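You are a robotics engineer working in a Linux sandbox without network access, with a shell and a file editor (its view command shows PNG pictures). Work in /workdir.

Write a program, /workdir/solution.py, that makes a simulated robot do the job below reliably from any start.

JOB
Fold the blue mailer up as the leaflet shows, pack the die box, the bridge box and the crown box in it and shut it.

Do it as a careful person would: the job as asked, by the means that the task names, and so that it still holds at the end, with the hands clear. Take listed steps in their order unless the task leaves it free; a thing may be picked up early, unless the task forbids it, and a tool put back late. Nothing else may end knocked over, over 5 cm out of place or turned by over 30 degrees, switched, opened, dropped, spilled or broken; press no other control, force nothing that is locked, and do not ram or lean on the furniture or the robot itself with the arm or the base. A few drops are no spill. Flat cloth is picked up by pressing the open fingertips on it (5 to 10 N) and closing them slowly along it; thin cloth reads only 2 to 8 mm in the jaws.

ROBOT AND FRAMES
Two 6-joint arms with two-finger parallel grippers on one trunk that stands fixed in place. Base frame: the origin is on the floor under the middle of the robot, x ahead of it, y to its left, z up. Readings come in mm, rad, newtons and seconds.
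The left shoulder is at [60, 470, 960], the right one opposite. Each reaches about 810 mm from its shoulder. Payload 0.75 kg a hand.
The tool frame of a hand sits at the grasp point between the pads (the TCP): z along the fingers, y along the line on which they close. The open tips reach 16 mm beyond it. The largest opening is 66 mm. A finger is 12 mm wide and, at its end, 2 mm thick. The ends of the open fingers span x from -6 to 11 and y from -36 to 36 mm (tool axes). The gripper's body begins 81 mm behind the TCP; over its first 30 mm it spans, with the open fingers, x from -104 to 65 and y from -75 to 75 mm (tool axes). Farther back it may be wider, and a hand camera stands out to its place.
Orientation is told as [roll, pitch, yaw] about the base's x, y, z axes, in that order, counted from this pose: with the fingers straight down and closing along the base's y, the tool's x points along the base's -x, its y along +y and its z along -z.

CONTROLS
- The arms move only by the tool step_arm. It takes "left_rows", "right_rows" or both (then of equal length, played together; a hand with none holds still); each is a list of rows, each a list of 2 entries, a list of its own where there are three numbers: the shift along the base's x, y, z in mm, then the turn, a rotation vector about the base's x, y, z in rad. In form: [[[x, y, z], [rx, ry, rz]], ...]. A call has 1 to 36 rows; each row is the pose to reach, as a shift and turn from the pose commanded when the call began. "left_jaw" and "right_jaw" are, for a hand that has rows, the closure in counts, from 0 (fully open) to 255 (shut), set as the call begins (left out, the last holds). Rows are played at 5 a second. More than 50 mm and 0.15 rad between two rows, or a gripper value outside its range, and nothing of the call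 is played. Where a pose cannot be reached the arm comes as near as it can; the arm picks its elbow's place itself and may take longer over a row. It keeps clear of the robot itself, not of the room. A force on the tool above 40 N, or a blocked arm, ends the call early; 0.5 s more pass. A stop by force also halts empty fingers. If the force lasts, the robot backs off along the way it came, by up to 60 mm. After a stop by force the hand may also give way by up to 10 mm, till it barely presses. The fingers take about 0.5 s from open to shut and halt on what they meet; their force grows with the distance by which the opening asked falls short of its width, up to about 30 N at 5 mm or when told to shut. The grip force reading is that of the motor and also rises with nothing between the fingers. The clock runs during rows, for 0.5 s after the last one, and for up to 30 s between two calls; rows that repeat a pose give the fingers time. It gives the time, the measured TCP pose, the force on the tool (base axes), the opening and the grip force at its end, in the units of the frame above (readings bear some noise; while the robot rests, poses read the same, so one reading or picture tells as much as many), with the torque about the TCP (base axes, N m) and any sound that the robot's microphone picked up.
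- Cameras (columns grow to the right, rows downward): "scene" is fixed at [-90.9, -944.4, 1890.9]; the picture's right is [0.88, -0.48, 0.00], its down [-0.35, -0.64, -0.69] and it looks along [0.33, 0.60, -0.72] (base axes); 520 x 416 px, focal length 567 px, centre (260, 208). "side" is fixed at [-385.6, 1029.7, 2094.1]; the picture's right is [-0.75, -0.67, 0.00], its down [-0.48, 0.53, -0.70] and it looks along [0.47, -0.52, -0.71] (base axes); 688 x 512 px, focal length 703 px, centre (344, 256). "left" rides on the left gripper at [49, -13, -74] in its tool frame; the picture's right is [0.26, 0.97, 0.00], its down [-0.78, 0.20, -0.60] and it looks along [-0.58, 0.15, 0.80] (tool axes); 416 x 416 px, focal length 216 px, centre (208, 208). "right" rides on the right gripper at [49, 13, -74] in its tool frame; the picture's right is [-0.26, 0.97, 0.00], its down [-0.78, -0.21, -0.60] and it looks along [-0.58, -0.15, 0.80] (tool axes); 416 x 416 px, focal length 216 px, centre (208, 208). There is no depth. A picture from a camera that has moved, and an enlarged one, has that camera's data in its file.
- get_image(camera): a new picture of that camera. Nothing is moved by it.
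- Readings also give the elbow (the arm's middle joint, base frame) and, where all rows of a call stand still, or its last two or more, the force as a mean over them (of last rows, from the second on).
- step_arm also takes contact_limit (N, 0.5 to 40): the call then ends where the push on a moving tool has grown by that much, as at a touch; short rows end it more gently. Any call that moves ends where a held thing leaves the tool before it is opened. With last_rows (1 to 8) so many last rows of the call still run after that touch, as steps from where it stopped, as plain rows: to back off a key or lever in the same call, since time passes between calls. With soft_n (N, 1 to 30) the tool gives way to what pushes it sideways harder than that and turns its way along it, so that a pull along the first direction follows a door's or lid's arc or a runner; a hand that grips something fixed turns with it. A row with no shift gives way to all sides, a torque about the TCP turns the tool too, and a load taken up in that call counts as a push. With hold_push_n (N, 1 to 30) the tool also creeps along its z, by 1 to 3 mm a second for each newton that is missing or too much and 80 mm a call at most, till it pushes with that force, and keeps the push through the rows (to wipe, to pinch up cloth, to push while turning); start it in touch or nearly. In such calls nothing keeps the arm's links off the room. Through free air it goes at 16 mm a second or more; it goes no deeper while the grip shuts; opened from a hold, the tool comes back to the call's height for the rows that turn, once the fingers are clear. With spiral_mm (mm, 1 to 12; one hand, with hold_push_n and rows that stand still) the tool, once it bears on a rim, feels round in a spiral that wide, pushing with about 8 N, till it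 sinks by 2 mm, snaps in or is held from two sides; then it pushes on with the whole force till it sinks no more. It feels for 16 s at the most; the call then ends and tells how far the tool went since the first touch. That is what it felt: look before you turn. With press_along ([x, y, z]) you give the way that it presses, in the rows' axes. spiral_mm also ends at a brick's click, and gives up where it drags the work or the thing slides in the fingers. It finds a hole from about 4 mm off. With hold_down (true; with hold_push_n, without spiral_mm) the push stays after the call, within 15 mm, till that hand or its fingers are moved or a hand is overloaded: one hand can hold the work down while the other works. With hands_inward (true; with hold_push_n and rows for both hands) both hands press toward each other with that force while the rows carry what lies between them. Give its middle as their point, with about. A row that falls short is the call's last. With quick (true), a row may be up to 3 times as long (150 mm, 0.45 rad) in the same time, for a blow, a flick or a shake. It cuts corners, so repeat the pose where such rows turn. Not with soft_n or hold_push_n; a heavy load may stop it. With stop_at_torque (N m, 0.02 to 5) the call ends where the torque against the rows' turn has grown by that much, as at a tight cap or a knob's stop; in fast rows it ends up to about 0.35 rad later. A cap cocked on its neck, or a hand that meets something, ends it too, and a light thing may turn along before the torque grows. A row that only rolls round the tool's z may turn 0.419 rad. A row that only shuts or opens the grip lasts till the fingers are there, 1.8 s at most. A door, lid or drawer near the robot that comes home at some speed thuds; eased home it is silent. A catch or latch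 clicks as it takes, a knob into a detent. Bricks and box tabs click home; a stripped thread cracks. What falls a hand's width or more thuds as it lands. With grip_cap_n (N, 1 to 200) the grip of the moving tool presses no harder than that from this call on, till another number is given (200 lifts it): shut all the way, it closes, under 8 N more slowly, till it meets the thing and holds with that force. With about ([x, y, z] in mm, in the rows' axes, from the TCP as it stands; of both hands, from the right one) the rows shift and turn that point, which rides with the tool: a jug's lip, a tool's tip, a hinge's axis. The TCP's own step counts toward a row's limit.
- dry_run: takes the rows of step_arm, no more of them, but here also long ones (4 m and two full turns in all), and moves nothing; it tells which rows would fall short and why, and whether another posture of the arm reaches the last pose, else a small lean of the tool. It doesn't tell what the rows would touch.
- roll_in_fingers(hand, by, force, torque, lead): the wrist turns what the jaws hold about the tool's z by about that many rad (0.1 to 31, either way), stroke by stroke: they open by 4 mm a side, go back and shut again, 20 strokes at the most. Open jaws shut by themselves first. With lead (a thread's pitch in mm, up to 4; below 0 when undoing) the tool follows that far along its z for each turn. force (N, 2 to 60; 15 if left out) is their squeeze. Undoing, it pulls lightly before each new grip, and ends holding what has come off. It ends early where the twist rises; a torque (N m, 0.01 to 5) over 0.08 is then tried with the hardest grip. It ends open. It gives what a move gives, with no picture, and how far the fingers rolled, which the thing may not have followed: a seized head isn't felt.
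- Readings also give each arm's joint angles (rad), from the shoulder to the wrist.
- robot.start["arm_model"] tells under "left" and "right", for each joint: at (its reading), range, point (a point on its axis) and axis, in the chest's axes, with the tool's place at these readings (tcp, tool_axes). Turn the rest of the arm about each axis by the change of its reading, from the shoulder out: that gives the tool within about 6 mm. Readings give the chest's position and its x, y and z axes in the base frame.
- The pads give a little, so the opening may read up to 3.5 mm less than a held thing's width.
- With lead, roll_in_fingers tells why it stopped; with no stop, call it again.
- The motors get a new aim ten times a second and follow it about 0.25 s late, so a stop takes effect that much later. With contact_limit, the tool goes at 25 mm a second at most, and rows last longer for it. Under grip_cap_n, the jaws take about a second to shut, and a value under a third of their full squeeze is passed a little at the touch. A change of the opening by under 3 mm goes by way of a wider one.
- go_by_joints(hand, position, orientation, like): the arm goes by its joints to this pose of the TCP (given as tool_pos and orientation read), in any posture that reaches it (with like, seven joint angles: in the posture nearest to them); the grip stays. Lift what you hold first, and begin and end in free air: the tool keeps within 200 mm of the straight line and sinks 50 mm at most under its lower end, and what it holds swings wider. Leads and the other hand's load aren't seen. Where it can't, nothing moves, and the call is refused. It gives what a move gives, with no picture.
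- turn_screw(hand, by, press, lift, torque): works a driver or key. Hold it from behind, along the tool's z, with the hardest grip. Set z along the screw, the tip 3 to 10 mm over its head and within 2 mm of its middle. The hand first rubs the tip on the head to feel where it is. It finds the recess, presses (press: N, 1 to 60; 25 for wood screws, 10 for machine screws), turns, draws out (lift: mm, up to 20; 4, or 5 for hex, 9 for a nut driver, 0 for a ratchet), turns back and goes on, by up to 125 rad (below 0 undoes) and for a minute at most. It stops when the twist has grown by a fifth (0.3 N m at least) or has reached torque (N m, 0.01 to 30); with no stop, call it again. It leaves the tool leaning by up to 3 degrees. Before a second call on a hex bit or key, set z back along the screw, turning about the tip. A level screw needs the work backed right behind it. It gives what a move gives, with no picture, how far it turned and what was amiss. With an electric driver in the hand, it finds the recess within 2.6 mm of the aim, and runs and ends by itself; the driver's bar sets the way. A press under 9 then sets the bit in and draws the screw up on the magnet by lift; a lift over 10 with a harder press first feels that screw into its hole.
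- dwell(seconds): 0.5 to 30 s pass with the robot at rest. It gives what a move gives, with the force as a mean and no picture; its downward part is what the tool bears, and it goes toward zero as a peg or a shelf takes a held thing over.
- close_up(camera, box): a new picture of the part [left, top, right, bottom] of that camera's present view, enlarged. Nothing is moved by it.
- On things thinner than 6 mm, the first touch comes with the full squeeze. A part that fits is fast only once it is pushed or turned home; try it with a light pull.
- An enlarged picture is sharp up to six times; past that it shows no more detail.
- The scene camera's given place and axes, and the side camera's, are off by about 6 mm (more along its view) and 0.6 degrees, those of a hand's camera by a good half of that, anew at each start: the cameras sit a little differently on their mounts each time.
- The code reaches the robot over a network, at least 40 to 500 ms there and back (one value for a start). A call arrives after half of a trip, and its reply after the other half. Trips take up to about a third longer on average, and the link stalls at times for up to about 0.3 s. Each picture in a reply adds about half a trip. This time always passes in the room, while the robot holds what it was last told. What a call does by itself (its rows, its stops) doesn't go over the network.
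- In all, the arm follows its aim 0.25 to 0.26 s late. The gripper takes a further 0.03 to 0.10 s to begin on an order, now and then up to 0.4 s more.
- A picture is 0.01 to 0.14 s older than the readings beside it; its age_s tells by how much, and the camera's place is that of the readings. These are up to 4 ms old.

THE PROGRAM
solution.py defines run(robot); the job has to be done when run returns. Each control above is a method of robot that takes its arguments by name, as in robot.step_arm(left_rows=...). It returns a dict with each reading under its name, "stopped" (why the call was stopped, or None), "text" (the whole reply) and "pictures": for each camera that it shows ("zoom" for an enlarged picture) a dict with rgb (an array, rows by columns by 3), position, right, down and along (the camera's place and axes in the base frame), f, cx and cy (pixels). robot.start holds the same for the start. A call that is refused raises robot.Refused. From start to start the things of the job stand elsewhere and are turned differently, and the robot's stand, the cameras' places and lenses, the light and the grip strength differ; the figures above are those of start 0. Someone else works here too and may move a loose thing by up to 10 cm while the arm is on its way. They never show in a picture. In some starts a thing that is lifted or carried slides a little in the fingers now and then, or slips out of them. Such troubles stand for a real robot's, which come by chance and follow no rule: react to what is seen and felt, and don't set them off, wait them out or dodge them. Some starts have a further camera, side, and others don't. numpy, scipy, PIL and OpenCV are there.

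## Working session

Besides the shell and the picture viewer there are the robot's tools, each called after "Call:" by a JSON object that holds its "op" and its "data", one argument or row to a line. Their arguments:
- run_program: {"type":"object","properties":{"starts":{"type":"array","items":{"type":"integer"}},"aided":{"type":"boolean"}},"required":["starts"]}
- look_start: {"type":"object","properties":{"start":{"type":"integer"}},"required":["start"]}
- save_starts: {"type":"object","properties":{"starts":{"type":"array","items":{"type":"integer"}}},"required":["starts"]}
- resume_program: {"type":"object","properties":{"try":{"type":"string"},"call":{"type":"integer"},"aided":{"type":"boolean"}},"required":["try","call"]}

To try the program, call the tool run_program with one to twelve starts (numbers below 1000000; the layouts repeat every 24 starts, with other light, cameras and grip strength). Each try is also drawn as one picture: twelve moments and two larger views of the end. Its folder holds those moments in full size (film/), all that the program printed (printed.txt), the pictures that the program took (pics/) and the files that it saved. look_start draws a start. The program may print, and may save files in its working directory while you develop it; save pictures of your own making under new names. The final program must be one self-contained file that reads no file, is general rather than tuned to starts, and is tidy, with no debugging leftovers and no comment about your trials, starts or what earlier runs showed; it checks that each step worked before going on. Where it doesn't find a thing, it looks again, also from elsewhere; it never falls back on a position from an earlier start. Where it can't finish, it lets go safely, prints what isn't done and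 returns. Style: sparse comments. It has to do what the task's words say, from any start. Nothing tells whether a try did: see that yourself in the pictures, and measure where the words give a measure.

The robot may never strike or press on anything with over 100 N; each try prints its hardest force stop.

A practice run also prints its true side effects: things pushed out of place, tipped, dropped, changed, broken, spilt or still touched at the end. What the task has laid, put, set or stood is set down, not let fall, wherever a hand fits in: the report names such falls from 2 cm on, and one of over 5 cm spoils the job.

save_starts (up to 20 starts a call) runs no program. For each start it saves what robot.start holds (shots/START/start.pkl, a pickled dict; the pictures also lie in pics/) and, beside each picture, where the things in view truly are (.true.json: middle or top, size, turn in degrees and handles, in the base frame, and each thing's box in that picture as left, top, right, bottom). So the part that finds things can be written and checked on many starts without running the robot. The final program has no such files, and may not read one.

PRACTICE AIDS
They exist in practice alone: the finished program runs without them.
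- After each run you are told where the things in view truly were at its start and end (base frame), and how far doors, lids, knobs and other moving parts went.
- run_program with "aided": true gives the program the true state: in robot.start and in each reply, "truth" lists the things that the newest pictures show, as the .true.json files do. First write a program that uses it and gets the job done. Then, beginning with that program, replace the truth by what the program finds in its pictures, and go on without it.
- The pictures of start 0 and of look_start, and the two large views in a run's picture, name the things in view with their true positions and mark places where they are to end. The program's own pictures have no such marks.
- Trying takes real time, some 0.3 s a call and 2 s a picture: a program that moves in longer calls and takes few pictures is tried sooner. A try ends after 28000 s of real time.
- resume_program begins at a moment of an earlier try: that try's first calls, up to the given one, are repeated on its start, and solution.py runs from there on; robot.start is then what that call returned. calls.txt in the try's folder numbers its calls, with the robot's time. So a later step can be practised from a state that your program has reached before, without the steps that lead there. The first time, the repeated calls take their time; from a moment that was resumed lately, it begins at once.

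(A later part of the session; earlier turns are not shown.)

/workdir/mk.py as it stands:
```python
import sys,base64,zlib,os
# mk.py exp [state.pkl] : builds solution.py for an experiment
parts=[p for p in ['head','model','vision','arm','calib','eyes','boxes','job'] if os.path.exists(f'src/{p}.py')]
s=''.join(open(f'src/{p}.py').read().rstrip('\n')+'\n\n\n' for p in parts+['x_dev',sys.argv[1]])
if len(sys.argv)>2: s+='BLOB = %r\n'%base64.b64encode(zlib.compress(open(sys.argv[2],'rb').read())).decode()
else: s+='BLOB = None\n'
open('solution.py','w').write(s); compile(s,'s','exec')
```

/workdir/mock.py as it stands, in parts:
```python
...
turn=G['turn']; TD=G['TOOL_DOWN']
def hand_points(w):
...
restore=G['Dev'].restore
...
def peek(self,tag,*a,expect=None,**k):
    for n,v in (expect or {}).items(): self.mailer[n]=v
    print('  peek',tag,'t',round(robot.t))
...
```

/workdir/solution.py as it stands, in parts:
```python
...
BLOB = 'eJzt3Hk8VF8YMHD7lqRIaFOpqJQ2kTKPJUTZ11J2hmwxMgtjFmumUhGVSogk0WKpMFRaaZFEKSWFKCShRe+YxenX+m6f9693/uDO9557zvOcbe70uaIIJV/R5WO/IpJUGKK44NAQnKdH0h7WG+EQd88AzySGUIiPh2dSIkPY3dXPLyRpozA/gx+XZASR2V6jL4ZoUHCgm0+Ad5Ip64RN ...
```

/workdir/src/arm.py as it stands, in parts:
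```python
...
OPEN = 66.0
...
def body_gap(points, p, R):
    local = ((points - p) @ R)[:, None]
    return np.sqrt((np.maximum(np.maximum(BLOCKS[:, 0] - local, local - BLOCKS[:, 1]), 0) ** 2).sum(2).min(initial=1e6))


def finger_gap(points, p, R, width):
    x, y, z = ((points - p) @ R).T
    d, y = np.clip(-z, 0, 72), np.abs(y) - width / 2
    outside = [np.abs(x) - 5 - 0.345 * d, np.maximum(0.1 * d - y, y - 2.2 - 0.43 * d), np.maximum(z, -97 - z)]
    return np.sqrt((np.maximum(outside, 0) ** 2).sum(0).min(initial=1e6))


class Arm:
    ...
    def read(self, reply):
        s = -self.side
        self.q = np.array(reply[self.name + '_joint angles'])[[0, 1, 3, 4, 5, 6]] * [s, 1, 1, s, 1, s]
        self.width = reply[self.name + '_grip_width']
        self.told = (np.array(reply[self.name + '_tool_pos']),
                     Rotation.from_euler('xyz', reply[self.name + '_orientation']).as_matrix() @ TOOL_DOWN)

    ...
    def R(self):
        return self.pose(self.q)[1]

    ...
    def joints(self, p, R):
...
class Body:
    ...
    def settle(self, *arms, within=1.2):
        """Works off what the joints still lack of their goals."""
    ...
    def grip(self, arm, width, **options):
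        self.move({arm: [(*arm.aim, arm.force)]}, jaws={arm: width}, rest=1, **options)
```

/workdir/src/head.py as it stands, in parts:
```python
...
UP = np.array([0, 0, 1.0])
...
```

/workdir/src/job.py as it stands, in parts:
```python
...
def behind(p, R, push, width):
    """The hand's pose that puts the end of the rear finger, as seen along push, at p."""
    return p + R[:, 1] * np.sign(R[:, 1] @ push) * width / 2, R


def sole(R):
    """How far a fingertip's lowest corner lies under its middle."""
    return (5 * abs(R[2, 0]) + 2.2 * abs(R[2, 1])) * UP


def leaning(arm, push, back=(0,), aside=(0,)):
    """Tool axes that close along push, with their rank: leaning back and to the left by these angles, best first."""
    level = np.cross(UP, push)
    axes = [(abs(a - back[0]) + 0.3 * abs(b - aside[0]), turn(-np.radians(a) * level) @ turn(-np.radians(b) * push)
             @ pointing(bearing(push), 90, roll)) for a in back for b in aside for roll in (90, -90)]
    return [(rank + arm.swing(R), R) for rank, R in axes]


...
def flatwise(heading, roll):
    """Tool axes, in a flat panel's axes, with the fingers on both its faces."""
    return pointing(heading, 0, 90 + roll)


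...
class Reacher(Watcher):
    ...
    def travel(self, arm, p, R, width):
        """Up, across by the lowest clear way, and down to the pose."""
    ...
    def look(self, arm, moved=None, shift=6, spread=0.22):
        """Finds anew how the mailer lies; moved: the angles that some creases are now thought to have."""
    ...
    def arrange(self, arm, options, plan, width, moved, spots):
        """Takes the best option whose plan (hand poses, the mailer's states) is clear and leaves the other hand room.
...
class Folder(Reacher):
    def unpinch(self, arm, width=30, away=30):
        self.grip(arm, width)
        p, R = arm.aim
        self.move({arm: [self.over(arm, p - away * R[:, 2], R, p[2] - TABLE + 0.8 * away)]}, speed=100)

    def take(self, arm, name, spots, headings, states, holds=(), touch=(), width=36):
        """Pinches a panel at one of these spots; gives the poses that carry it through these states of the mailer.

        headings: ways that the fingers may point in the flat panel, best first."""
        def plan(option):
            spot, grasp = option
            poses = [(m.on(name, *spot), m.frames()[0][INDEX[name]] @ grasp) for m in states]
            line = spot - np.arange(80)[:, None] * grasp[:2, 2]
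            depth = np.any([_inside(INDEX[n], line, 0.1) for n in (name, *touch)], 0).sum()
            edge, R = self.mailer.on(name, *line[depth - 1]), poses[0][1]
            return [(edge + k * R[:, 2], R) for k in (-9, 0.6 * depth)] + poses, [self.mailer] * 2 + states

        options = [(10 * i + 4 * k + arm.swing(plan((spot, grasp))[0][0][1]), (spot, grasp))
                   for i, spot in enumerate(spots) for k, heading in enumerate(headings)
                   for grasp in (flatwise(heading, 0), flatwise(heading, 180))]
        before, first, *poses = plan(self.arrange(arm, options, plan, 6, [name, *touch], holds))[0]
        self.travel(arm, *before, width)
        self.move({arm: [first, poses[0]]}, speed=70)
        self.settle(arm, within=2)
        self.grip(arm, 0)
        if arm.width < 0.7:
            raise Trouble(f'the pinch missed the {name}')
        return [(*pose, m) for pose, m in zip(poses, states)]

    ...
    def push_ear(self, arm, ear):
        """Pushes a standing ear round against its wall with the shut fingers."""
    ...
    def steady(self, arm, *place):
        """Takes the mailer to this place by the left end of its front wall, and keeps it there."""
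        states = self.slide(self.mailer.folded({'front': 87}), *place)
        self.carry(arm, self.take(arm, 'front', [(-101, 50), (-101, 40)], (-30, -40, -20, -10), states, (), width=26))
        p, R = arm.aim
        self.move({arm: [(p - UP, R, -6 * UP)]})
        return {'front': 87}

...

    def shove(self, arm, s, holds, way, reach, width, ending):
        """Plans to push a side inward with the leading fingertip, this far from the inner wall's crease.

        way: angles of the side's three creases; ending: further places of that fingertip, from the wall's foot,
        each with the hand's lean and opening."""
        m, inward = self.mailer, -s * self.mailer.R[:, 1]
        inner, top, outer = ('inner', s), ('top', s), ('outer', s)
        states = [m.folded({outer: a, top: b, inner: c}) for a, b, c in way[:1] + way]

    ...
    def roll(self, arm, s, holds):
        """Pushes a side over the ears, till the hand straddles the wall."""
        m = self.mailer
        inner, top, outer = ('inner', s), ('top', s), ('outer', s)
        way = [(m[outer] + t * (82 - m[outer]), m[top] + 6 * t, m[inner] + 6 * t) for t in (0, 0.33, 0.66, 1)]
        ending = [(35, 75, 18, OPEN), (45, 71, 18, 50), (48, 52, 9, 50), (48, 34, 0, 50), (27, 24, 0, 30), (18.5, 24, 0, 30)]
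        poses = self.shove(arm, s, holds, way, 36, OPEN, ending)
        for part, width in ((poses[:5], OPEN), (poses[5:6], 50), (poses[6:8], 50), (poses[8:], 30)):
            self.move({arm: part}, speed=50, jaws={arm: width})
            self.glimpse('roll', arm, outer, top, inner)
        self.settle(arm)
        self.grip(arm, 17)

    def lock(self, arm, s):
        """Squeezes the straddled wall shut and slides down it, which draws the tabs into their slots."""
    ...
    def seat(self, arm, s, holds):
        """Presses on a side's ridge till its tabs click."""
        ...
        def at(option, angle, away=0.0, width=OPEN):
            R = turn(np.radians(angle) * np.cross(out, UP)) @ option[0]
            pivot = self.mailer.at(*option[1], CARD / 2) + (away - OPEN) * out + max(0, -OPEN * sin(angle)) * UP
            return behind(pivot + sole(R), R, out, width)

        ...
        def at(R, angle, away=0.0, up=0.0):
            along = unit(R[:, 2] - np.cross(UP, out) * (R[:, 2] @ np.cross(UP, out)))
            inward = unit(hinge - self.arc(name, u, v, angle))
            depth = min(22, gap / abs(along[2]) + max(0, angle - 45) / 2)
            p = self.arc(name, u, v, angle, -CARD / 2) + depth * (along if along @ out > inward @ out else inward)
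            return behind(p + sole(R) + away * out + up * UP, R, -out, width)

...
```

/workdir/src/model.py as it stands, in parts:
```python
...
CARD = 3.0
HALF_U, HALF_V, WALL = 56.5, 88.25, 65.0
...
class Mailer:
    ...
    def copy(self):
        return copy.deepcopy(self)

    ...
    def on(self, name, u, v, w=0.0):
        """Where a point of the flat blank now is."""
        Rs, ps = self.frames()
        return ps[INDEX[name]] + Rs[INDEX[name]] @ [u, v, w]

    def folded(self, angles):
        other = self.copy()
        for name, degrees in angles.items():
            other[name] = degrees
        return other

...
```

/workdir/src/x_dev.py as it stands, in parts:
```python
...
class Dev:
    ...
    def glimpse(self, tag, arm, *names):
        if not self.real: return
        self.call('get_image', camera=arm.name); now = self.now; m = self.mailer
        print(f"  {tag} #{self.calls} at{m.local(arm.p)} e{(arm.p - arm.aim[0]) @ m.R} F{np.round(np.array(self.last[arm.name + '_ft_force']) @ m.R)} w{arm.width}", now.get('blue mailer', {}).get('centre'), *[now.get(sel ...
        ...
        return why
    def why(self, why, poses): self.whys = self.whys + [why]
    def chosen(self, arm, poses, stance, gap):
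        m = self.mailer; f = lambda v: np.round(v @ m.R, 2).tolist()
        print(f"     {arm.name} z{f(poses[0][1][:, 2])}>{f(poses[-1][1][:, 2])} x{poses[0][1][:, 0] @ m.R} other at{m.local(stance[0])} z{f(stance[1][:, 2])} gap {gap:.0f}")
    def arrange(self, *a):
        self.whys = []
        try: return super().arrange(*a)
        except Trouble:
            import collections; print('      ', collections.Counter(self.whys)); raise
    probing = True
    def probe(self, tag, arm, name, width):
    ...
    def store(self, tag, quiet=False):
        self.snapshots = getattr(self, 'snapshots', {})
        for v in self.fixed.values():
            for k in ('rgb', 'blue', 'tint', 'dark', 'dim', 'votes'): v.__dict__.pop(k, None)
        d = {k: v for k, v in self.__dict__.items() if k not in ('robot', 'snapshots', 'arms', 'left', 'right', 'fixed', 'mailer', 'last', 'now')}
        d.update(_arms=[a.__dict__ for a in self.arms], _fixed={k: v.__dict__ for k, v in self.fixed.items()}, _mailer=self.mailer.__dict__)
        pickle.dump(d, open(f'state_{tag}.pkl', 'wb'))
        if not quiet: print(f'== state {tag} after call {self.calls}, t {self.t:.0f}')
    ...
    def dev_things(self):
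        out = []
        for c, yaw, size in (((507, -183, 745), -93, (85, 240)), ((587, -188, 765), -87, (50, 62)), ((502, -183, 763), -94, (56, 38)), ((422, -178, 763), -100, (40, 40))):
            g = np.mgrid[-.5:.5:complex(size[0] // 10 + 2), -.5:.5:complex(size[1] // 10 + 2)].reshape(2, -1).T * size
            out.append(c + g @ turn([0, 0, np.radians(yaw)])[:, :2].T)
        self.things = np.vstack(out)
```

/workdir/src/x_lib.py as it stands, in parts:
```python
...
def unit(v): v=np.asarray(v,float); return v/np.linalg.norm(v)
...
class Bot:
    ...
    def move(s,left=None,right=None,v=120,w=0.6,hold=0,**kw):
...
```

```bash
cd /workdir; python - <<'E'
s=open('src/job.py').read()
b=s.index("    def shove(self")
new='''    def overturn(self, arm, s):
        """While the other hand tips the mailer, one finger gets under a side; it pushes that up and over the ears."""
        m, other, inward = self.mailer, self.other(arm), -s * self.mailer.R[:, 1]
        inner, top, outer = ('inner', s), ('top', s), ('outer', s)
        tip, foot = turn(np.radians(7) * s * m.R[:, 0]), m.at(0, -s * HALF_V, 0)
        tipped = m.copy()
        tipped.p, tipped.R = foot + tip @ (m.p - foot), tip @ m.R
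        way = [(a, 0, 0) for a in (24, 40, 57, 74, 90)] + [(90, b, 0) for b in (22, 45, 68, 88)] + [(90, 88, c) for c in (20, 40, 58)]
        states = [tipped] * 2 + [m.folded({outer: a, top: b, inner: c}) for a, b, c in way]

        def plan(R):
            along, poses = unit(R[:, 2] - m.R[:, 0] * (R[:, 2] @ m.R[:, 0])), []
            for k, state in enumerate(states):
                edge, crease = (state.on(inner, -8, v * s, -CARD / 2) for v in (223.2, 160.25))
                p = edge + (30 if k < 4 else 22) * min(along, unit(crease - edge), key=lambda way: way @ inward)
                poses.append(behind(p + sole(R) - 12 * (k == 0) * inward, R, inward, OPEN))
            return poses, states

        options = leaning(arm, inward, (30, 25, 35), [s * -k for k in (18, 12, 25, 6, 32)])
        poses = plan(self.arrange(arm, options, plan, OPEN, [inner, top, outer, ('front_ear', s), ('back_ear', s)], None))[0]
        (p, R), down = other.aim, other.force
        self.travel(arm, poses[0][0] - 45 * poses[0][1][:, 2], poses[0][1], OPEN)
        self.move({other: [(p, R), (foot + tip @ (p - foot) + 2 * UP, tip @ R)]}, speed=40)
        self.glimpse('tipped', arm, outer, top, inner); self.peek('tipped', keep=True, hands=[arm])
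        self.move({arm: poses[:2]}, speed=60)
        self.move({arm: poses[2:4], other: [(p, R), (p, R, -12 * UP)]}, speed=50)
        self.glimpse('under', arm, outer, top, inner)
        for part in poses[4:7], poses[7:9], poses[9:11], poses[11:12], poses[12:13], poses[13:]:
            self.move({arm: part}, speed=50)
            self.glimpse('over', arm, outer, top, inner)
        self.move({arm: poses[-2:3:-1] + [(poses[4][0] - 40 * inward + 20 * UP, poses[4][1])], other: [(p, R, down)]}, speed=80)
        return {outer: 45, top: 45, inner: 27}

'''
open('src/job.py','w').write(s[:b]+new+s[b:])
E
cat > src/e43.py <<'E'
class X(Dev, Job): pass
def run(robot):
    b = X.__new__(X).restore(robot, BLOB); L, R = b.arms; o, t, i = [(k, -1) for k in ('outer', 'top', 'inner')]
    b.T = {}; b.dev_things(); b.probing = 1
    if not b.real: b.peek = lambda *a, **k: 0
    b.unpinch(R); b.look(L, {'back': 84})
    b.look(R, b.steady(L, 368, 120, .1))
    b.look(R, b.push_ear(R, ('back_ear', -1)))
    b.look(R, b.push_ear(R, ('front_ear', -1)))
    if b.real and min(b.mailer['back_ear', -1], b.mailer['front_ear', -1]) < 75: return
    b.look(R, b.overturn(R, -1))
    if b.mailer[o] < 30: return
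    b.roll(R, -1, None); b.store('rolled')
    b.look(R, b.lock(R, -1))
    if b.mailer[t] + b.mailer[i] > 165: b.look(R, b.seat(R, -1, None))
E
python mk.py e43 runs/099_start22/state_261.pkl; python mock.py 2>&1 | tail -40
```

```text
  look t 4
  look t 20
     right z[0.37, 0.8, -0.47]>[0.37, 0.8, -0.47] x[-0.2 -0.4 -0.9] other at[-58.8  50.   43.4] z[0.05, -0.34, -0.94] gap 91
   MOCK call 279 hands 20 apart
  look t 42
     right z[0.0, 0.57, -0.82]>[0.0, 0.57, -0.82] x[-0.   0.8  0.6] other at[-58.8  50.   43.4] z[0.05, -0.34, -0.94] gap 53
  look t 68
       Counter({'the joints': 22, 'body tuck': 6, None: 2})
Traceback (most recent call last):
  File "/workdir/mock.py", line 80, in <module>
    G['run'](robot)
    ~~~~~~~~^^^^^^^
  File "solution.py", line 1697, in run
    b.look(R, b.overturn(R, -1))
              ~~~~~~~~~~^^^^^^^
  File "solution.py", line 1301, in overturn
    poses = plan(self.arrange(arm, options, plan, OPEN, [inner, top, outer, ('front_ear', s), ('back_ear', s)], None))[0]
                 ~~~~~~~~~~~~^^^^^^^^^^^^^^^^^^^^^^^^^^^^^^^^^^^^^^^^^^^^^^^^^^^^^^^^^^^^^^^^^^^^^^^^^^^^^^^^^^^^^^^^
  File "solution.py", line 1611, in arrange
    try: return super().arrange(*a)
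                ~~~~~~~~~~~~~~~^^^^
  File "solution.py", line 1118, in arrange
    raise NoWay(f'the hands cannot get at the {moved[0]}')
sol.NoWay: the hands cannot get at the ('inner', -1)
```

```bash
cd /workdir; sed -n '1,/^class Body/p' src/arm.py | sed -n '1,200p'; cat t12.py
```

```text
# ---------------------------------------------------------------- the arms
TOOL_DOWN = np.diag([-1.0, 1, -1])
TIP = np.array([3.2, 0, 16.0])
OPEN = 66.0


def _spin(axis, a):
    c, s = np.cos(a), np.sin(a)
    return np.array({'x': [[1, 0, 0], [0, c, -s], [0, s, c]], 'y': [[c, 0, s], [0, 1, 0], [-s, 0, c]],
                     'z': [[c, -s, 0], [s, c, 0], [0, 0, 1]]}[axis])


def pointing(heading, dip=90, roll=0):
    """Tool axes with the fingers at this heading and dip; without roll they close level, across the heading."""
    heading, dip, roll = np.radians([heading, dip, roll])
    return _spin('z', heading) @ _spin('y', dip - np.pi / 2) @ TOOL_DOWN @ _spin('z', roll)


# The hand's body as blocks (low and high corner), from the fingertips: slide rail, both cameras, wrist.
BLOCKS = np.array([((-22, -78, -127), (22, 78, -97)), ((22, -20, -110), (62, 20, -82)),
                   ((-108, -22, -161), (-30, 22, -116)), ((-30, -30, -230), (30, 30, -127))], float)
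BODY = np.array([(x, y, z) for low, high in BLOCKS
                 for x in np.linspace(low[0], high[0], 3) for y in np.linspace(low[1], high[1], 2 + int(high[1] / 20))
                 for z in np.linspace(low[2], high[2], 2 + int((high[2] - low[2]) / 40))])


def hand_points(p, R, width):
    fingers = [(x * (5 + 0.345 * d), s * (width / 2 + y), -d) for d in (0, 15, 30, 50, 70)
               for x in (-1, 1) for s in (1, -1) for y in (0.1 * d, 2.2 + 0.43 * d)]
    return p + np.vstack([BODY, fingers]) @ R.T


def body_gap(points, p, R):
    local = ((points - p) @ R)[:, None]
    return np.sqrt((np.maximum(np.maximum(BLOCKS[:, 0] - local, local - BLOCKS[:, 1]), 0) ** 2).sum(2).min(initial=1e6))


def finger_gap(points, p, R, width):
    x, y, z = ((points - p) @ R).T
    d, y = np.clip(-z, 0, 72), np.abs(y) - width / 2
    outside = [np.abs(x) - 5 - 0.345 * d, np.maximum(0.1 * d - y, y - 2.2 - 0.43 * d), np.maximum(z, -97 - z)]
    return np.sqrt((np.maximum(outside, 0) ** 2).sum(0).min(initial=1e6))


class Arm:
    """One arm. Joints: azimuth, shoulder, elbow, forearm roll, wrist pitch, wrist roll.

    Its poses are those of the point midway between the fingertips, corrected by the calibration."""
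    LOW = np.array([-3.0, -1.7, 0.55, -2.95, 0.25, -2.95])
    HIGH = np.array([3.0, 1.2, 3.0, 2.95, 2.1, 2.95])
    STIFFNESS = np.array([43, 265, 227, 10.4, 37, 10.4])
    UPPER, FORE, HAND = 305.94, 300.0, 199.7
    BEND = np.arctan2(60, 300)
    FLANGE = np.array([[0, 0, 1.0], [0, 1, 0], [-1, 0, 0]])

    def __init__(self, name, start):
        self.name, self.side = name, 1 if name == 'left' else -1
        self.shoulder = np.array(start['chest position']) + [60, 470 * self.side, 0]
        self.offset, self.mount = np.zeros(6), np.zeros(6)
        self.read(start)
        self.restart(self.tool(self.q))

    def read(self, reply):
        s = -self.side
        self.q = np.array(reply[self.name + '_joint angles'])[[0, 1, 3, 4, 5, 6]] * [s, 1, 1, s, 1, s]
        self.width = reply[self.name + '_grip_width']
        self.told = (np.array(reply[self.name + '_tool_pos']),
                     Rotation.from_euler('xyz', reply[self.name + '_orientation']).as_matrix() @ TOOL_DOWN)

    def restart(self, sent):
        self.sent, self.goal = sent, self.q.copy()
        self.way, self.trim, self.force = np.zeros(6), np.zeros(6), np.zeros(3)

    def chain(self, q):
        """Elbow, wrist and the tool's axes."""
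        R = _spin('z', q[0])
        elbow = self.shoulder + R @ _spin('y', q[1] + self.BEND)[:, 2] * self.UPPER
        R = R @ _spin('y', q[1] + q[2] - np.pi / 2)
        return elbow, elbow + R[:, 0] * self.FORE, R @ _spin('x', q[3]) @ _spin('y', q[4]) @ _spin('x', q[5]) @ self.FLANGE

    def tool(self, q):
        _, wrist, R = self.chain(q)
        return wrist + R[:, 2] * self.HAND, R

    def pose(self, q):
        p, R = self.tool(q + self.offset)
        return p + R @ TIP, R

    @property
    def p(self):
        return self.pose(self.q)[0]

    @property
    def R(self):
        return self.pose(self.q)[1]

    @property
    def aim(self):
        return self.pose(self.goal)

    def swing(self, R):
        return np.linalg.norm(rotvec(R @ self.aim[1].T))

    def joints(self, p, R):
        d = p - R @ TIP - R[:, 2] * self.HAND - self.shoulder
        a, b, reach = self.UPPER, self.FORE, np.linalg.norm(d)
        lift = np.arccos(np.clip((a * a + reach * reach - b * b) / (2 * a * reach), -1, 1))
        bend = np.arccos(np.clip((reach * reach - a * a - b * b) / (2 * a * b), -1, 1))
        q = [np.arctan2(d[1], d[0]), np.arctan2(np.hypot(d[0], d[1]), d[2]) - lift - self.BEND, bend + self.BEND]
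        W = (_spin('z', q[0]) @ _spin('y', q[1] + q[2] - np.pi / 2)).T @ R @ self.FLANGE.T
        wrist = [np.arctan2(W[1, 0], -W[2, 0]), np.arccos(np.clip(W[0, 0], -1, 1)), np.arctan2(W[0, 1], W[0, 2])]
        return np.array(q + wrist) - self.offset

    def room(self, poses):
        """How far, in rad, these poses in a row stay from the joints' limits."""
        q = np.unwrap([self.joints(*pose[:2]) for pose in poses], axis=0)
        return min((q - self.LOW).min(), (self.HIGH - q).min())

    def torque(self, q, force):
        here = self.pose(q)[0]
        return np.array([(self.pose(q + 1e-3 * e)[0] - here) @ force for e in np.eye(6)])

    def command(self, q, force):
        """Takes q as the next goal; gives the pose to ask for, allowing for sag, friction and a force to exert."""
        elbow, wrist, R = self.chain(q)
        out = np.array([np.cos(q[0]), np.sin(q[0]), 0])
        upper, fore, hand = (elbow - self.shoulder) @ out, (wrist - elbow) @ out, R[:, 2] @ out
        sag = np.array([0, 0.0564 * upper + 0.0386 * fore + 2.84 * hand, 0.0273 * fore + 2 * hand, 0, 0, 0])
        sag[3:5] = 5 * np.hypot(*R[:2, 2]) * np.array([0, np.cos(q[3])])
        friction = np.array([5.4, 0.5 + 0.53 * abs(sag[1]), 6.9, 2.5, 2.2, 5.0])
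        spring = self.torque(q, force) / self.STIFFNESS if force.any() else 0
        self.way = np.clip(self.way + (q - self.goal) / 0.0015, -1, 1)
        self.trim *= np.exp(-np.abs(q - self.goal) / 0.15)
        self.goal, self.force = q, force
        return self.tool(q + (self.way * friction - sag) / 1000 + spring + self.trim)

    def between(self, a, b, t):
        """The pose at share t of the way between two sets of joint angles."""
        (p0, R0), (p1, R1) = self.pose(a), self.pose(b)
        if np.abs(b - a)[3:].max() < 0.8:
            R = turn(t * rotvec(R1 @ R0.T)) @ R0
        else:
            R = self.pose(a + t * (b - a))[1]
        return p0 + t * (p1 - p0), R

    def balls(self):
        elbow, wrist, _ = self.chain(self.q + self.offset)
        hand = hand_points(self.p, self.R, self.width)
        links = np.vstack([np.linspace(self.shoulder, elbow, 10), np.linspace(elbow, wrist, 10)])
        return [(links, 75), (hand[:len(BODY)], 30), (hand[len(BODY):], 16)]

    def camera(self, picture):
        """Where the hand's camera is said to sit, in tool axes."""
        p, R = self.told
        axes = np.column_stack([picture['right'], picture['down'], picture['along']])
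        return (np.array(picture['position']) - p) @ R, Rotation.from_matrix(R.T @ axes).as_matrix()


def counts(width):
    return int(np.interp(width, [0, 0.5, 4, 14, 25, 45, 56, OPEN], [255, 250, 240, 200, 160, 80, 40, 0]))


class Body:
import pickle, numpy as np
src=open('solution.py').read(); G={'__name__':'sol'}; exec(compile(src,'solution.py','exec'),G); G.pop('__name__'); globals().update(G)
class Rb: start=pickle.load(open('shots/22/start.pkl','rb'))
b=X.__new__(X).restore(Rb,BLOB); L,R=b.arms
```

```bash
cd /workdir; python - <<'E'
s=open('src/x_dev.py').read()
s=s.replace("    def why(self, why, poses): self.whys = self.whys + [why]\n","""    def why(self, why, poses):
        arm = self.worker
        if why == 'the joints':
            q = np.unwrap([arm.joints(*p[:2]) for p in poses], axis=0); lo, hi = q - arm.LOW, arm.HIGH - q
            k, j = np.unravel_index(np.minimum(lo, hi).argmin(), q.shape); why = f"q{j}{'-' if lo[k, j] < 0 else '+'}"
        elif not why:
            o = self.other(arm); why = f'gap{min(min(body_gap(h, *o.aim), finger_gap(h, *o.aim, 14)) for h in [hand_points(*p[:2], OPEN) for p in poses]) // 5 * 5:.0f}'
        self.whys = self.whys + [why]
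        if __import__('os').environ.get('V'): print('       ', np.round(poses[0][1][:, 2] @ self.mailer.R, 2).tolist(), np.round(poses[0][1][:, 0] @ self.mailer.R, 1).tolist(), why)
""").replace("        self.whys = []\n        try","        self.whys = []; self.worker = a[0]\n        try").replace("('robot', 'snapshots',","('robot', 'worker', 'snapshots',")
open('src/x_dev.py','w').write(s)
E
python mk.py e43 runs/099_start22/state_261.pkl; V=1 python mock.py 2>&1 | grep -A31 "look t 68"
```

```text
  look t 68
        [0.31, 0.48, -0.82] [-1.0, 0.2, -0.3] q4-
        [0.31, 0.48, -0.82] [1.0, -0.2, 0.3] q5+
        [0.21, 0.49, -0.85] [-1.0, 0.1, -0.2] body tuck
        [0.42, 0.45, -0.78] [-0.9, 0.2, -0.4] q4-
        [0.21, 0.49, -0.85] [1.0, -0.1, 0.2] q5+
        [0.42, 0.45, -0.78] [0.9, -0.2, 0.4] q3+
        [0.1, 0.5, -0.86] [-1.0, 0.1, -0.1] body tuck
        [0.1, 0.5, -0.86] [1.0, -0.1, 0.1] q5-
        [0.53, 0.42, -0.73] [-0.8, 0.3, -0.5] q5-
        [0.53, 0.42, -0.73] [0.8, -0.3, 0.5] q4-
        [0.31, 0.4, -0.86] [-1.0, 0.1, -0.3] q4-
        [0.31, 0.55, -0.78] [-1.0, 0.2, -0.3] q4-
        [0.31, 0.55, -0.78] [1.0, -0.2, 0.3] q5+
        [0.31, 0.4, -0.86] [1.0, -0.1, 0.3] q4-
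        [0.21, 0.41, -0.89] [-1.0, 0.1, -0.2] body tuck
        [0.21, 0.56, -0.8] [-1.0, 0.1, -0.2] body tuck
        [0.42, 0.38, -0.82] [-0.9, 0.2, -0.4] q4-
        [0.42, 0.52, -0.74] [-0.9, 0.2, -0.3] q4-
        [0.21, 0.41, -0.89] [1.0, -0.1, 0.2] gap0
        [0.21, 0.56, -0.8] [1.0, -0.1, 0.2] q5+
        [0.42, 0.52, -0.74] [0.9, -0.2, 0.3] q5+
        [0.42, 0.38, -0.82] [0.9, -0.2, 0.4] q4-
        [0.1, 0.42, -0.9] [-1.0, 0.0, -0.1] body tuck
        [0.1, 0.57, -0.81] [-1.0, 0.1, -0.1] body tuck
        [0.1, 0.42, -0.9] [1.0, -0.0, 0.1] gap0
        [0.1, 0.57, -0.81] [1.0, -0.1, 0.1] q5+
        [0.53, 0.36, -0.77] [-0.8, 0.2, -0.5] q4-
        [0.53, 0.49, -0.69] [-0.8, 0.3, -0.4] q5-
        [0.53, 0.49, -0.69] [0.8, -0.3, 0.4] q4-
        [0.53, 0.36, -0.77] [0.8, -0.2, 0.5] q4-
       Counter({'q4-': 12, 'q5+': 6, 'body tuck': 6, 'q5-': 3, 'gap0': 2, 'q3+': 1})
```

```bash
cd /workdir; python - <<'E'
s=open('src/job.py').read()
s=s.replace("R, inward, OPEN))\n            return poses, states\n","R, inward, OPEN if k < 4 else 20))\n            return poses, states\n")
s=s.replace("leaning(arm, inward, (30, 25, 35), [s * -k for k in (18, 12, 25, 6, 32)])","leaning(arm, inward, (28, 24, 20, 16), [s * -k for k in (12, 18, 6, 25, 0)])")
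s=s.replace("options, plan, OPEN, [inner, top, outer, ('front_ear', s), ('back_ear', s)], None))[0]\n        (p, R), down","options, plan, 20, [inner, top, outer, ('front_ear', s), ('back_ear', s)], None))[0]\n        (p, R), down")
s=s.replace("""            self.move({arm: part}, speed=50)
            self.glimpse('over'""","""            self.move({arm: part}, speed=50, jaws={arm: 20})
            self.glimpse('over'""")
s=s.replace("holds=(), touch=(), width=36):","holds=(), touch=(), width=36, rolls=(0, 180)):").replace("for grasp in (flatwise(heading, 0), flatwise(heading, 180))]","for grasp in (flatwise(heading, roll) for roll in rolls)]")
s=s.replace("(-30, -40, -20, -10), states, (), width=26))","(-30, -40, -20, -10), states, (), width=26, rolls=[int(__import__('os').environ.get('RO', 0))]))")
open('src/job.py','w').write(s)
s=open('src/x_dev.py').read()
s=s.replace("hand_points(*p[:2], OPEN) for p in poses","hand_points(*p[:2], 20) for p in poses").replace("z{f(stance[1][:, 2])} gap","z{f(stance[1][:, 2])} x{stance[1][:, 0] @ m.R} gap")
open('src/x_dev.py','w').write(s)
E
python mk.py e43 runs/099_start22/state_261.pkl; for r in 0 180; do RO=$r python mock.py 2>&1 | grep -v "^  File\|^    [a-z~]" | tail -16; done
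```

```text
  look t 4
  look t 20
     right z[0.37, 0.8, -0.47]>[0.37, 0.8, -0.47] x[-0.2 -0.4 -0.9] other at[-58.8  50.   43.4] z[0.05, -0.34, -0.94] x[ 0.   0.9 -0.3] gap 91
   MOCK call 279 hands 20 apart
  look t 42
     right z[0.0, 0.57, -0.82]>[0.0, 0.57, -0.82] x[-0.   0.8  0.6] other at[-58.8  50.   43.4] z[0.05, -0.34, -0.94] x[ 0.   0.9 -0.3] gap 53
  look t 68
       Counter({'gap0': 12, 'body tuck': 11, 'q4-': 8, 'q5-': 5, 'gap10': 3, "body ('wing', -1)": 1})
Traceback (most recent call last):
sol.NoWay: the hands cannot get at the ('inner', -1)
  look t 4
  look t 25
     right z[0.37, 0.8, -0.47]>[0.37, 0.8, -0.47] x[-0.2 -0.4 -0.9] other at[-58.8  50.   43.4] z[0.05, -0.34, -0.94] x[-0.  -0.9  0.3] gap 106
   MOCK call 279 hands 21 apart
  look t 47
     right z[0.0, 0.42, -0.91]>[0.0, 0.42, -0.91] x[-0.  -0.9 -0.4] other at[-58.8  50.   43.4] z[0.05, -0.34, -0.94] x[-0.  -0.9  0.3] gap 40
  look t 61
     right z[0.0, 0.41, -0.91]>[0.0, 0.41, -0.91] x[1. 0. 0.] other at[-58.8  50.   43.4] z[0.05, -0.34, -0.94] x[-0.  -0.9  0.3] gap 35
  look t 93
     right z[0.21, 0.3, -0.93]>[0.21, 0.14, -0.97] x[ 1.  -0.1  0.2] other at[-58.8  50.   43.4] z[0.05, -0.34, -0.94] x[-0.  -0.9  0.3] gap 23
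   MOCK call 302 hands 16 apart
  look t 122
     right z[0.17, 0.0, -0.98]>[0.17, 0.0, -0.98] x[-0.  1.  0.] other at[-58.8  50.   43.4] z[0.05, -0.34, -0.94] x[-0.  -0.9  0.3] gap 43
  look t 141
```

```bash
cd /workdir; sed -i "s/rolls=\[int(__import__('os').environ.get('RO', 0))\]/rolls=[180]/; s/(48, 52, 9, 50), (48, 34, 0, 50)/(48, 52, 11, 50), (47, 34, 6, 50)/; s/\[(-101, 50), (-101, 40)\]/[(-102, 54), (-101, 48)]/" src/job.py; python mk.py e43 runs/099_start22/state_261.pkl; python mock.py 2>&1 | grep -v "^  File\|^    [a-z~]" | cut -c1-170 | tail -16
```

```text
  look t 4
  look t 25
     right z[0.37, 0.8, -0.47]>[0.37, 0.8, -0.47] x[-0.2 -0.4 -0.9] other at[-58.9  54.   44.4] z[0.05, -0.34, -0.94] x[-0.  -0.9  0.3] gap 103
  look t 47
     right z[0.0, 0.42, -0.91]>[0.0, 0.42, -0.91] x[-0.  -0.9 -0.4] other at[-58.9  54.   44.4] z[0.05, -0.34, -0.94] x[-0.  -0.9  0.3] gap 42
  look t 61
     right z[0.0, 0.41, -0.91]>[0.0, 0.41, -0.91] x[1. 0. 0.] other at[-58.9  54.   44.4] z[0.05, -0.34, -0.94] x[-0.  -0.9  0.3] gap 39
  look t 93
     right z[0.21, 0.3, -0.93]>[0.21, 0.14, -0.97] x[ 1.  -0.1  0.2] other at[-58.9  54.   44.4] z[0.05, -0.34, -0.94] x[-0.  -0.9  0.3] gap 36
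  look t 122
     right z[0.17, 0.0, -0.98]>[0.17, 0.0, -0.98] x[-0.  1.  0.] other at[-58.9  54.   44.4] z[0.05, -0.34, -0.94] x[-0.  -0.9  0.3] gap 47
  look t 141
```

Call:
{"op": "resume_program", "data": {
  "try": "099_start22",
  "call": 261,
  "aided": true
}}

```text
start 22: the program ran to its end; ended at 669 s after 92 calls; force stops 0; side effects: case mailer front is still touched; picture: runs/100_start22/film.png
truly, at the start (base frame, mm): blue mailer middle [374.0, 163.0, 741.0], turned -80.0 degrees; die box middle [587.0, -188.0, 755.0], turned -87.0 degrees; blue mailer inside top [378.0, 164.0, 743.0], turned -80.0 degrees; bridge box middle [502.0, -183.0, 754.0], turned -94.0 degrees; crown box middle [422.0, -178.0, 754.0], turned -100.0 degrees; blue mailer front wall middle [286.0, 148.0, 741.0], turned to 0.0 degrees (shut 90.0, open 0.0); blue mailer right front ear middle [306.0, 40.0, 741.0], turned to -0.0 degrees (shut 90.0, open 0.0); blue mailer right outer wall middle [395.0, 44.0, 741.0], turned to -0.0 degrees (shut 90.0, open 0.0); blue mailer right wall top middle [401.0, 9.0, 741.0], turned to 0.0 degrees (shut 90.0, open 0.0); blue mailer back wall middle [461.0, 179.0, 741.0], turned to 0.0 degrees (shut 90.0, open 0.0); blue mailer left front ear middle [268.0, 256.0, 741.0], turned to -0.0 degrees (shut 90.0, open 0.0); blue mailer right back ear middle [479.0, 70.0, 741.0], turned to 0.0 degrees (shut 90.0, open 0.0); blue mailer left outer wall middle [353.0, 282.0, 741.0], turned to -0.0 degrees (shut 90.0, open 0.0); blue mailer right inner wall middle [407.0, -26.0, 741.0], turned to 0.0 degrees (shut 90.0, open 0.0); blue mailer left wall top middle [346.0, 318.0, 741.0], turned to 0.0 degrees (shut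 90.0, open 0.0); blue mailer left back ear middle [441.0, 287.0, 741.0], turned to 0.0 degrees (shut 90.0, open 0.0)
truly, at the end (base frame, mm): blue mailer middle [369.0, 118.0, 742.0], turned -85.0 degrees; die box middle [587.0, -188.0, 755.0], turned -87.0 degrees; blue mailer inside top [373.0, 118.0, 743.0], turned -85.0 degrees; bridge box middle [502.0, -183.0, 754.0], turned -94.0 degrees; crown box middle [422.0, -178.0, 754.0], turned -100.0 degrees; blue mailer left front ear middle [328.0, 200.0, 774.0], turned to 89.5 degrees (shut 90.0, open 0.0); blue mailer left wall top middle [361.0, 203.0, 807.0], turned to 82.7 degrees (shut 90.0, open 0.0); blue mailer left inner wall middle [362.0, 199.0, 775.0], turned to 96.6 degrees (shut 90.0, open 0.0); blue mailer front wall middle [310.0, 113.0, 774.0], turned to 85.9 degrees (shut 90.0, open 0.0); blue mailer left outer wall middle [361.0, 206.0, 774.0], turned to 89.6 degrees (shut 90.0, open 0.0); blue mailer right inner wall middle [377.0, 20.0, 813.0], turned to 51.1 degrees (shut 90.0, open 0.0); blue mailer left back ear middle [396.0, 206.0, 775.0], turned to 89.5 degrees (shut 90.0, open 0.0); blue mailer right lid wing middle [448.0, 24.0, 861.0], turned to 0.4 degrees (shut 90.0, open 0.0); blue mailer right wall top middle [380.0, -10.0, 796.0], turned to 51.5 degrees (shut 90.0, open 0.0); blue mailer lid middle [439.0, 124.0, 861.0], turned to -0.6 degrees (shut 90.0, open 0.0); blue mailer right front ear middle [343.0, 29.0, 774.0], turned to 85.8 degrees (shut 90.0, open 0.0)
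truly, parts that move: blue mailer front wall turns from 90 (shut) to 0 (open) degrees: 0 at the start, 0 to 87.8 on the way, 85.9 at the end; blue mailer right front ear turns from 90 (shut) to 0 (open) degrees: -0 at the start, -135.6 to 158.5 on the way, 85.8 at the end; blue mailer right outer wall turns from 90 (shut) to 0 (open) degrees: -0 at the start, -1.8 to 91.3 on the way, 51.1 at the end; blue mailer right wall top turns from 90 (shut) to 0 (open) degrees: 0 at the start, -0.3 to 89.3 on the way, 51.5 at the end; blue mailer back wall turns from 90 (shut) to 0 (open) degrees: 0 at the start, 0 to 89 on the way, 83.4 at the end; blue mailer left front ear turns from 90 (shut) to 0 (open) degrees: -0 at the start, -0 to 91.5 on the way, 89.5 at the end; blue mailer right back ear turns from 90 (shut) to 0 (open) degrees: 0 at the start, -2.8 to 171.6 on the way, 87.2 at the end; blue mailer left outer wall turns from 90 (shut) to 0 (open) degrees: -0 at the start, -0 to 90.5 on the way, 89.6 at the end
. 4. 2.] w0.0 [370.0, 121.0, 741.0] 158.5 85.9 83.2
  saw z19 #299 t581 [371.1 119.8] 5.3 e[ 1.1 -1.2 -0.5] -0.7 0.61 lfe=83(90) lbe=79(90) rfe=88(86)
     right z[0.0, 0.41, -0.91]>[0.0, 0.41, -0.91] x[ 1. -0.  0.] other at[-62.3  54.   44.4] z[0.05, -0.34, -0.94] x[-0.  -0.9  0.3] gap 40
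  tipped #302 at[  -6.7 -208.8   66.8] e[ 1.3 -0.1 -0.1] F[ 9.  6. -4.] w66.1 [368.0, 122.0, 752.0] 0.2 0.3 0.5
   tipped [368.0, 122.0, 752.0] -84.0 7 bw=83 fw=86 lbe=90 lfe=90 liw=97 low=90 lwt=83 rfe=86
  under #308 at[  -6.  -154.    70.8] e[ 2.  -3.7 -1.7] F[ 0. -1. -6.] w66.1 [370.0, 123.0, 742.0] 26.3 11.1 10.2
  over #310 at[ -6.6 -82.8 117. ] e[ 1.4 -2.2 -0.9] F[-10. -12.  -0.] w20.2 [370.0, 123.0, 742.0] 83.2 6.9 6.1
  over #312 at[ -5.6 -51.2 108.1] e[ 2.4 -4.9  3.1] F[-11. -18.   5.] w20.4 [370.0, 123.0, 741.0] 91.3 25.4 11.0
  over #314 at[ -6.8 -29.7  76.8] e[1.2 1.6 3.7] F[-10. -13.   4.] w20.0 [370.0, 123.0, 741.0] 90.1 72.9 12.2
  over #316 at[ -7.1 -29.6  63.5] e[0.9 3.1 4.5] F[1. 3. 6.] w20.0 [370.0, 123.0, 741.0] 90.1 86.7 14.7
  over #318 at[ -7.3 -36.   48. ] e[0.7 2.9 1.9] F[ 9. 12.  0.] w20.0 [370.0, 123.0, 741.0] 89.7 87.9 38.1
  over #320 at[ -7.9 -41.3  44.5] e[0.1 6.7 7.4] F[11. 16. -2.] w19.5 [370.0, 122.0, 742.0] 88.1 89.2 44.7
  saw z21 #326 t623 [370.6 120.7] 6.1 e[ 0.6 -1.3 -0.5] 0.1 0.60 lfe=83(90) lbe=80(90) li=93(97) ro=47? rt=45(50) ri=27(21)
     right z[0.21, 0.3, -0.93]>[0.21, 0.14, -0.97] x[ 1.  -0.1  0.2] other at[-61.3  54.   44.4] z[0.05, -0.34, -0.94] x[-0.  -0.9  0.3] gap 36
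  roll #329 at[ -5.2 -81.9  63. ] e[0.8 1.  0.5] F[ 8. 11. -4.] w65.3 [370.0, 121.0, 742.0] 79.2 66.5 25.2
  roll #331 at[ -3.3 -68.3  63. ] e[ 2.7 -2.6  1.1] F[ -8. -12.   2.] w50.6 [370.0, 121.0, 741.0] 90.4 60.8 24.9
  roll #333 at[ -2.6 -66.4  33.5] e[ 3.4 -0.9  4. ] F[ -7. -13.   4.] w50.7 [370.0, 121.0, 741.0] 90.1 84.9 41.2
  roll #335 at[ -6.2 -80.9  25.3] e[-0.2  3.7  2.1] F[10. 16. -5.] w29.2 [370.0, 121.0, 741.0] 89.8 87.6 69.9
== state rolled after call 339, t 648
  full #341 at[ -6.6 -83.3  24.3] e[-0.6  1.3  1. ] F[-0.  2.  6.] w17.4 [369.0, 119.0, 741.0] 89.0 82.0 85.8 85.9 None
  slid #344 at[ -7.8 -81.8   8.7] e[-1.8  2.8 -0.5] F[ 6. 10. 12.] w21.6 [369.0, 119.0, 741.0] 89.0 81.1 87.2 85.9 None
  left #348 at[-19.4 -97.   89.1] e[ 1.1 -2.8 -1.9] F[10. 13. -3.] w36.4 [369.0, 118.0, 742.0] 51.1 51.5 51.1 85.9 None
  saw z22 #353 t667 [369.5 116.8] 4.6 e[ 0.5 -1.2 -0.5] -0.4 0.59 lfe=83(90) lbe=80(90) lt=86(83) li=93(97) rt=41(52) ri=63(51)
```

```bash
cd /workdir; head -c 2600 runs/100_start22/printed.txt | cut -c1-200; cat > src/e44.py <<'E'
class X(Dev, Job): pass
def run(robot):
    b = X.__new__(X).restore(robot, BLOB); L, R = b.arms; o, t, i = names = [(k, -1) for k in ('outer', 'top', 'inner')]
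    b.T = {}; b.dev_things(); b.probing = 1; arm = R
    p, Q = arm.aim
    b.grip(arm, 26); p = p - 13 * UP
    b.move({arm: [(p, Q)]}, speed=40); b.settle(arm); b.glimpse('deep', arm, *names)
    b.grip(arm, 0, grip_cap_n=200); b.glimpse('full', arm, *names)
    b.grip(arm, 0, grip_cap_n=5); b.glimpse('cap', arm, *names)
    b.move({arm: [(p - 2 * UP, Q, -13 * UP), (p - 7 * UP, Q, -13 * UP)]}, speed=20, rest=1); b.glimpse('slid', arm, *names)
    b.move({arm: [(arm.p, Q)]})
    b.grip(arm, 36, grip_cap_n=200)
    b.move({arm: [(p, Q), (p - 80 * Q[:, 2], Q)]}, speed=80); b.glimpse('left', arm, *names)
    b.look(R, {o: 90, t: 79, i: 101})
    if b.mailer[t] + b.mailer[i] > 165: b.look(R, b.seat(R, -1, None))
E
python mk.py e44 runs/100_start22/state_rolled.pkl
```

```text
  saw z16 #267 t512 [358.6 119.5] 8.4 e[-0.4 -1.5  0.5] -0.6 0.65 lfe=83(90)
  saw z17 #279 t536 [369.9 119.7] 5.5 e[ 0.9 -1.3  0.5] -0.5 0.64 fr=87 ba=83 lfe=83(90) lbe=79(90)
     right z[0.37, 0.8, -0.47]>[0.37, 0.8, -0.47] x[-0.2 -0.4 -0.9] other at[-61.   54.3  44.4] z[0.05, -0.34, -0.94] x[-0.  -0.9  0.3] gap 104
  pushed #283 at[ 51.8 -46.9  39.7] e[-2.7  1.5 -1.3] F[-8. -6.  5.] w0.2 [370.0, 121.0, 741.0] 171.5 85.8 83.2
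  saw z18 #289 t562 [370.9 120.3] 5.3 e[ 0.9 -0.7  0.5] -0.7 0.64 lfe=83(90) lbe=79(90) rbe=91(93)
     right z[0.0, 0.42, -0.91]>[0.0, 0.42, -0.91] x[-0.  -0.9 -0.4] other at[-62.2  53.6  44.4] z[0.05, -0.34, -0.94] x[-0.  -0.9  0.3] gap 42
  pushed #293 at[-40.5 -50.9  46. ] e[ 4.9 -2.   0.6] F[6. 4. 2.] w0.0 [370.0, 121.0, 741.0] 158.5 85.9 83.2
  saw z19 #299 t581 [371.1 119.8] 5.3 e[ 1.1 -1.2 -0.5] -0.7 0.61 lfe=83(90) lbe=79(90) rfe=88(86)
     right z[0.0, 0.41, -0.91]>[0.0, 0.41, -0.91] x[ 1. -0.  0.] other at[-62.3  54.   44.4] z[0.05, -0.34, -0.94] x[-0.  -0.9  0.3] gap 40
  tipped #302 at[  -6.7 -208.8   66.8] e[ 1.3 -0.1 -0.1] F[ 9.  6. -4.] w66.1 [368.0, 122.0, 752.0] 0.2 0.3 0.5
   tipped [368.0, 122.0, 752.0] -84.0 7 bw=83 fw=86 lbe=90 lfe=90 liw=97 low=90 lwt=83 rfe=86
  under #308 at[  -6.  -154.    70.8] e[ 2.  -3.7 -1.7] F[ 0. -1. -6.] w66.1 [370.0, 123.0, 742.0] 26.3 11.1 10.2
  over #310 at[ -6.6 -82.8 117. ] e[ 1.4 -2.2 -0.9] F[-10. -12.  -0.] w20.2 [370.0, 123.0, 742.0] 83.2 6.9 6.1
  over #312 at[ -5.6 -51.2 108.1] e[ 2.4 -4.9  3.1] F[-11. -18.   5.] w20.4 [370.0, 123.0, 741.0] 91.3 25.4 11.0
  over #314 at[ -6.8 -29.7  76.8] e[1.2 1.6 3.7] F[-10. -13.   4.] w20.0 [370.0, 123.0, 741.0] 90.1 72.9 12.2
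  over #316 at[ -7.1 -29.6  63.5] e[0.9 3.1 4.5] F[1. 3. 6.] w20.0 [370.0, 123.0, 741.0] 90.1 86.7 14.7
  over #318 at[ -7.3 -36.   48. ] e[0.7 2.9 1.9] F[ 9. 12.  0.] w20.0 [370.0, 123.0, 741.0] 89.7 87.9 38.1
  over #320 at[ -7.9 -41.3  44.5] e[0.1 6.7 7.4] F[11. 16. -2.] w19.5 [370.0, 122.0, 742.0] 88.1 89.2 44.7
  saw z21 #326 t623 [370.6 120.7] 6.1 e[ 0.6 -1.3 -0.5] 0.1 0.60 lfe=83(90) lbe=80(90) li=93(97) ro=47? rt=45(50) ri=27(21)
     right z[0.21, 0.3, -0.93]>[0.21, 0.14, -0.97] x[ 1.  -0.1  0.2] other at[-61.3  54.   44.4] z[0.05, -0.34, -0.94] x[-0.  -0.9  0.3] gap 36
  roll #329 at[ -5.2 -81.9  63. ] e[0.8 1.  0.5] F[ 8. 11. -4.] w65.3 [370.0, 121.0, 742.0] 79.2 66.5 25.2
  roll #331 at[ -3.3 -68.3  63. ] e[ 2.7 -2.6  1.1] F[ -8. -12.   2.] w50.6 [370.0, 121.0, 741.0] 90.4 60.8 24.9
  roll #333 at[ -2.6 -66.4  33.5] e[ 3.4 -0.9  4. ] F[ -7. -13.   4.] w50.7 [370.0, 121.0, 741.0] 90.1 84.9 41.2
  ro
```

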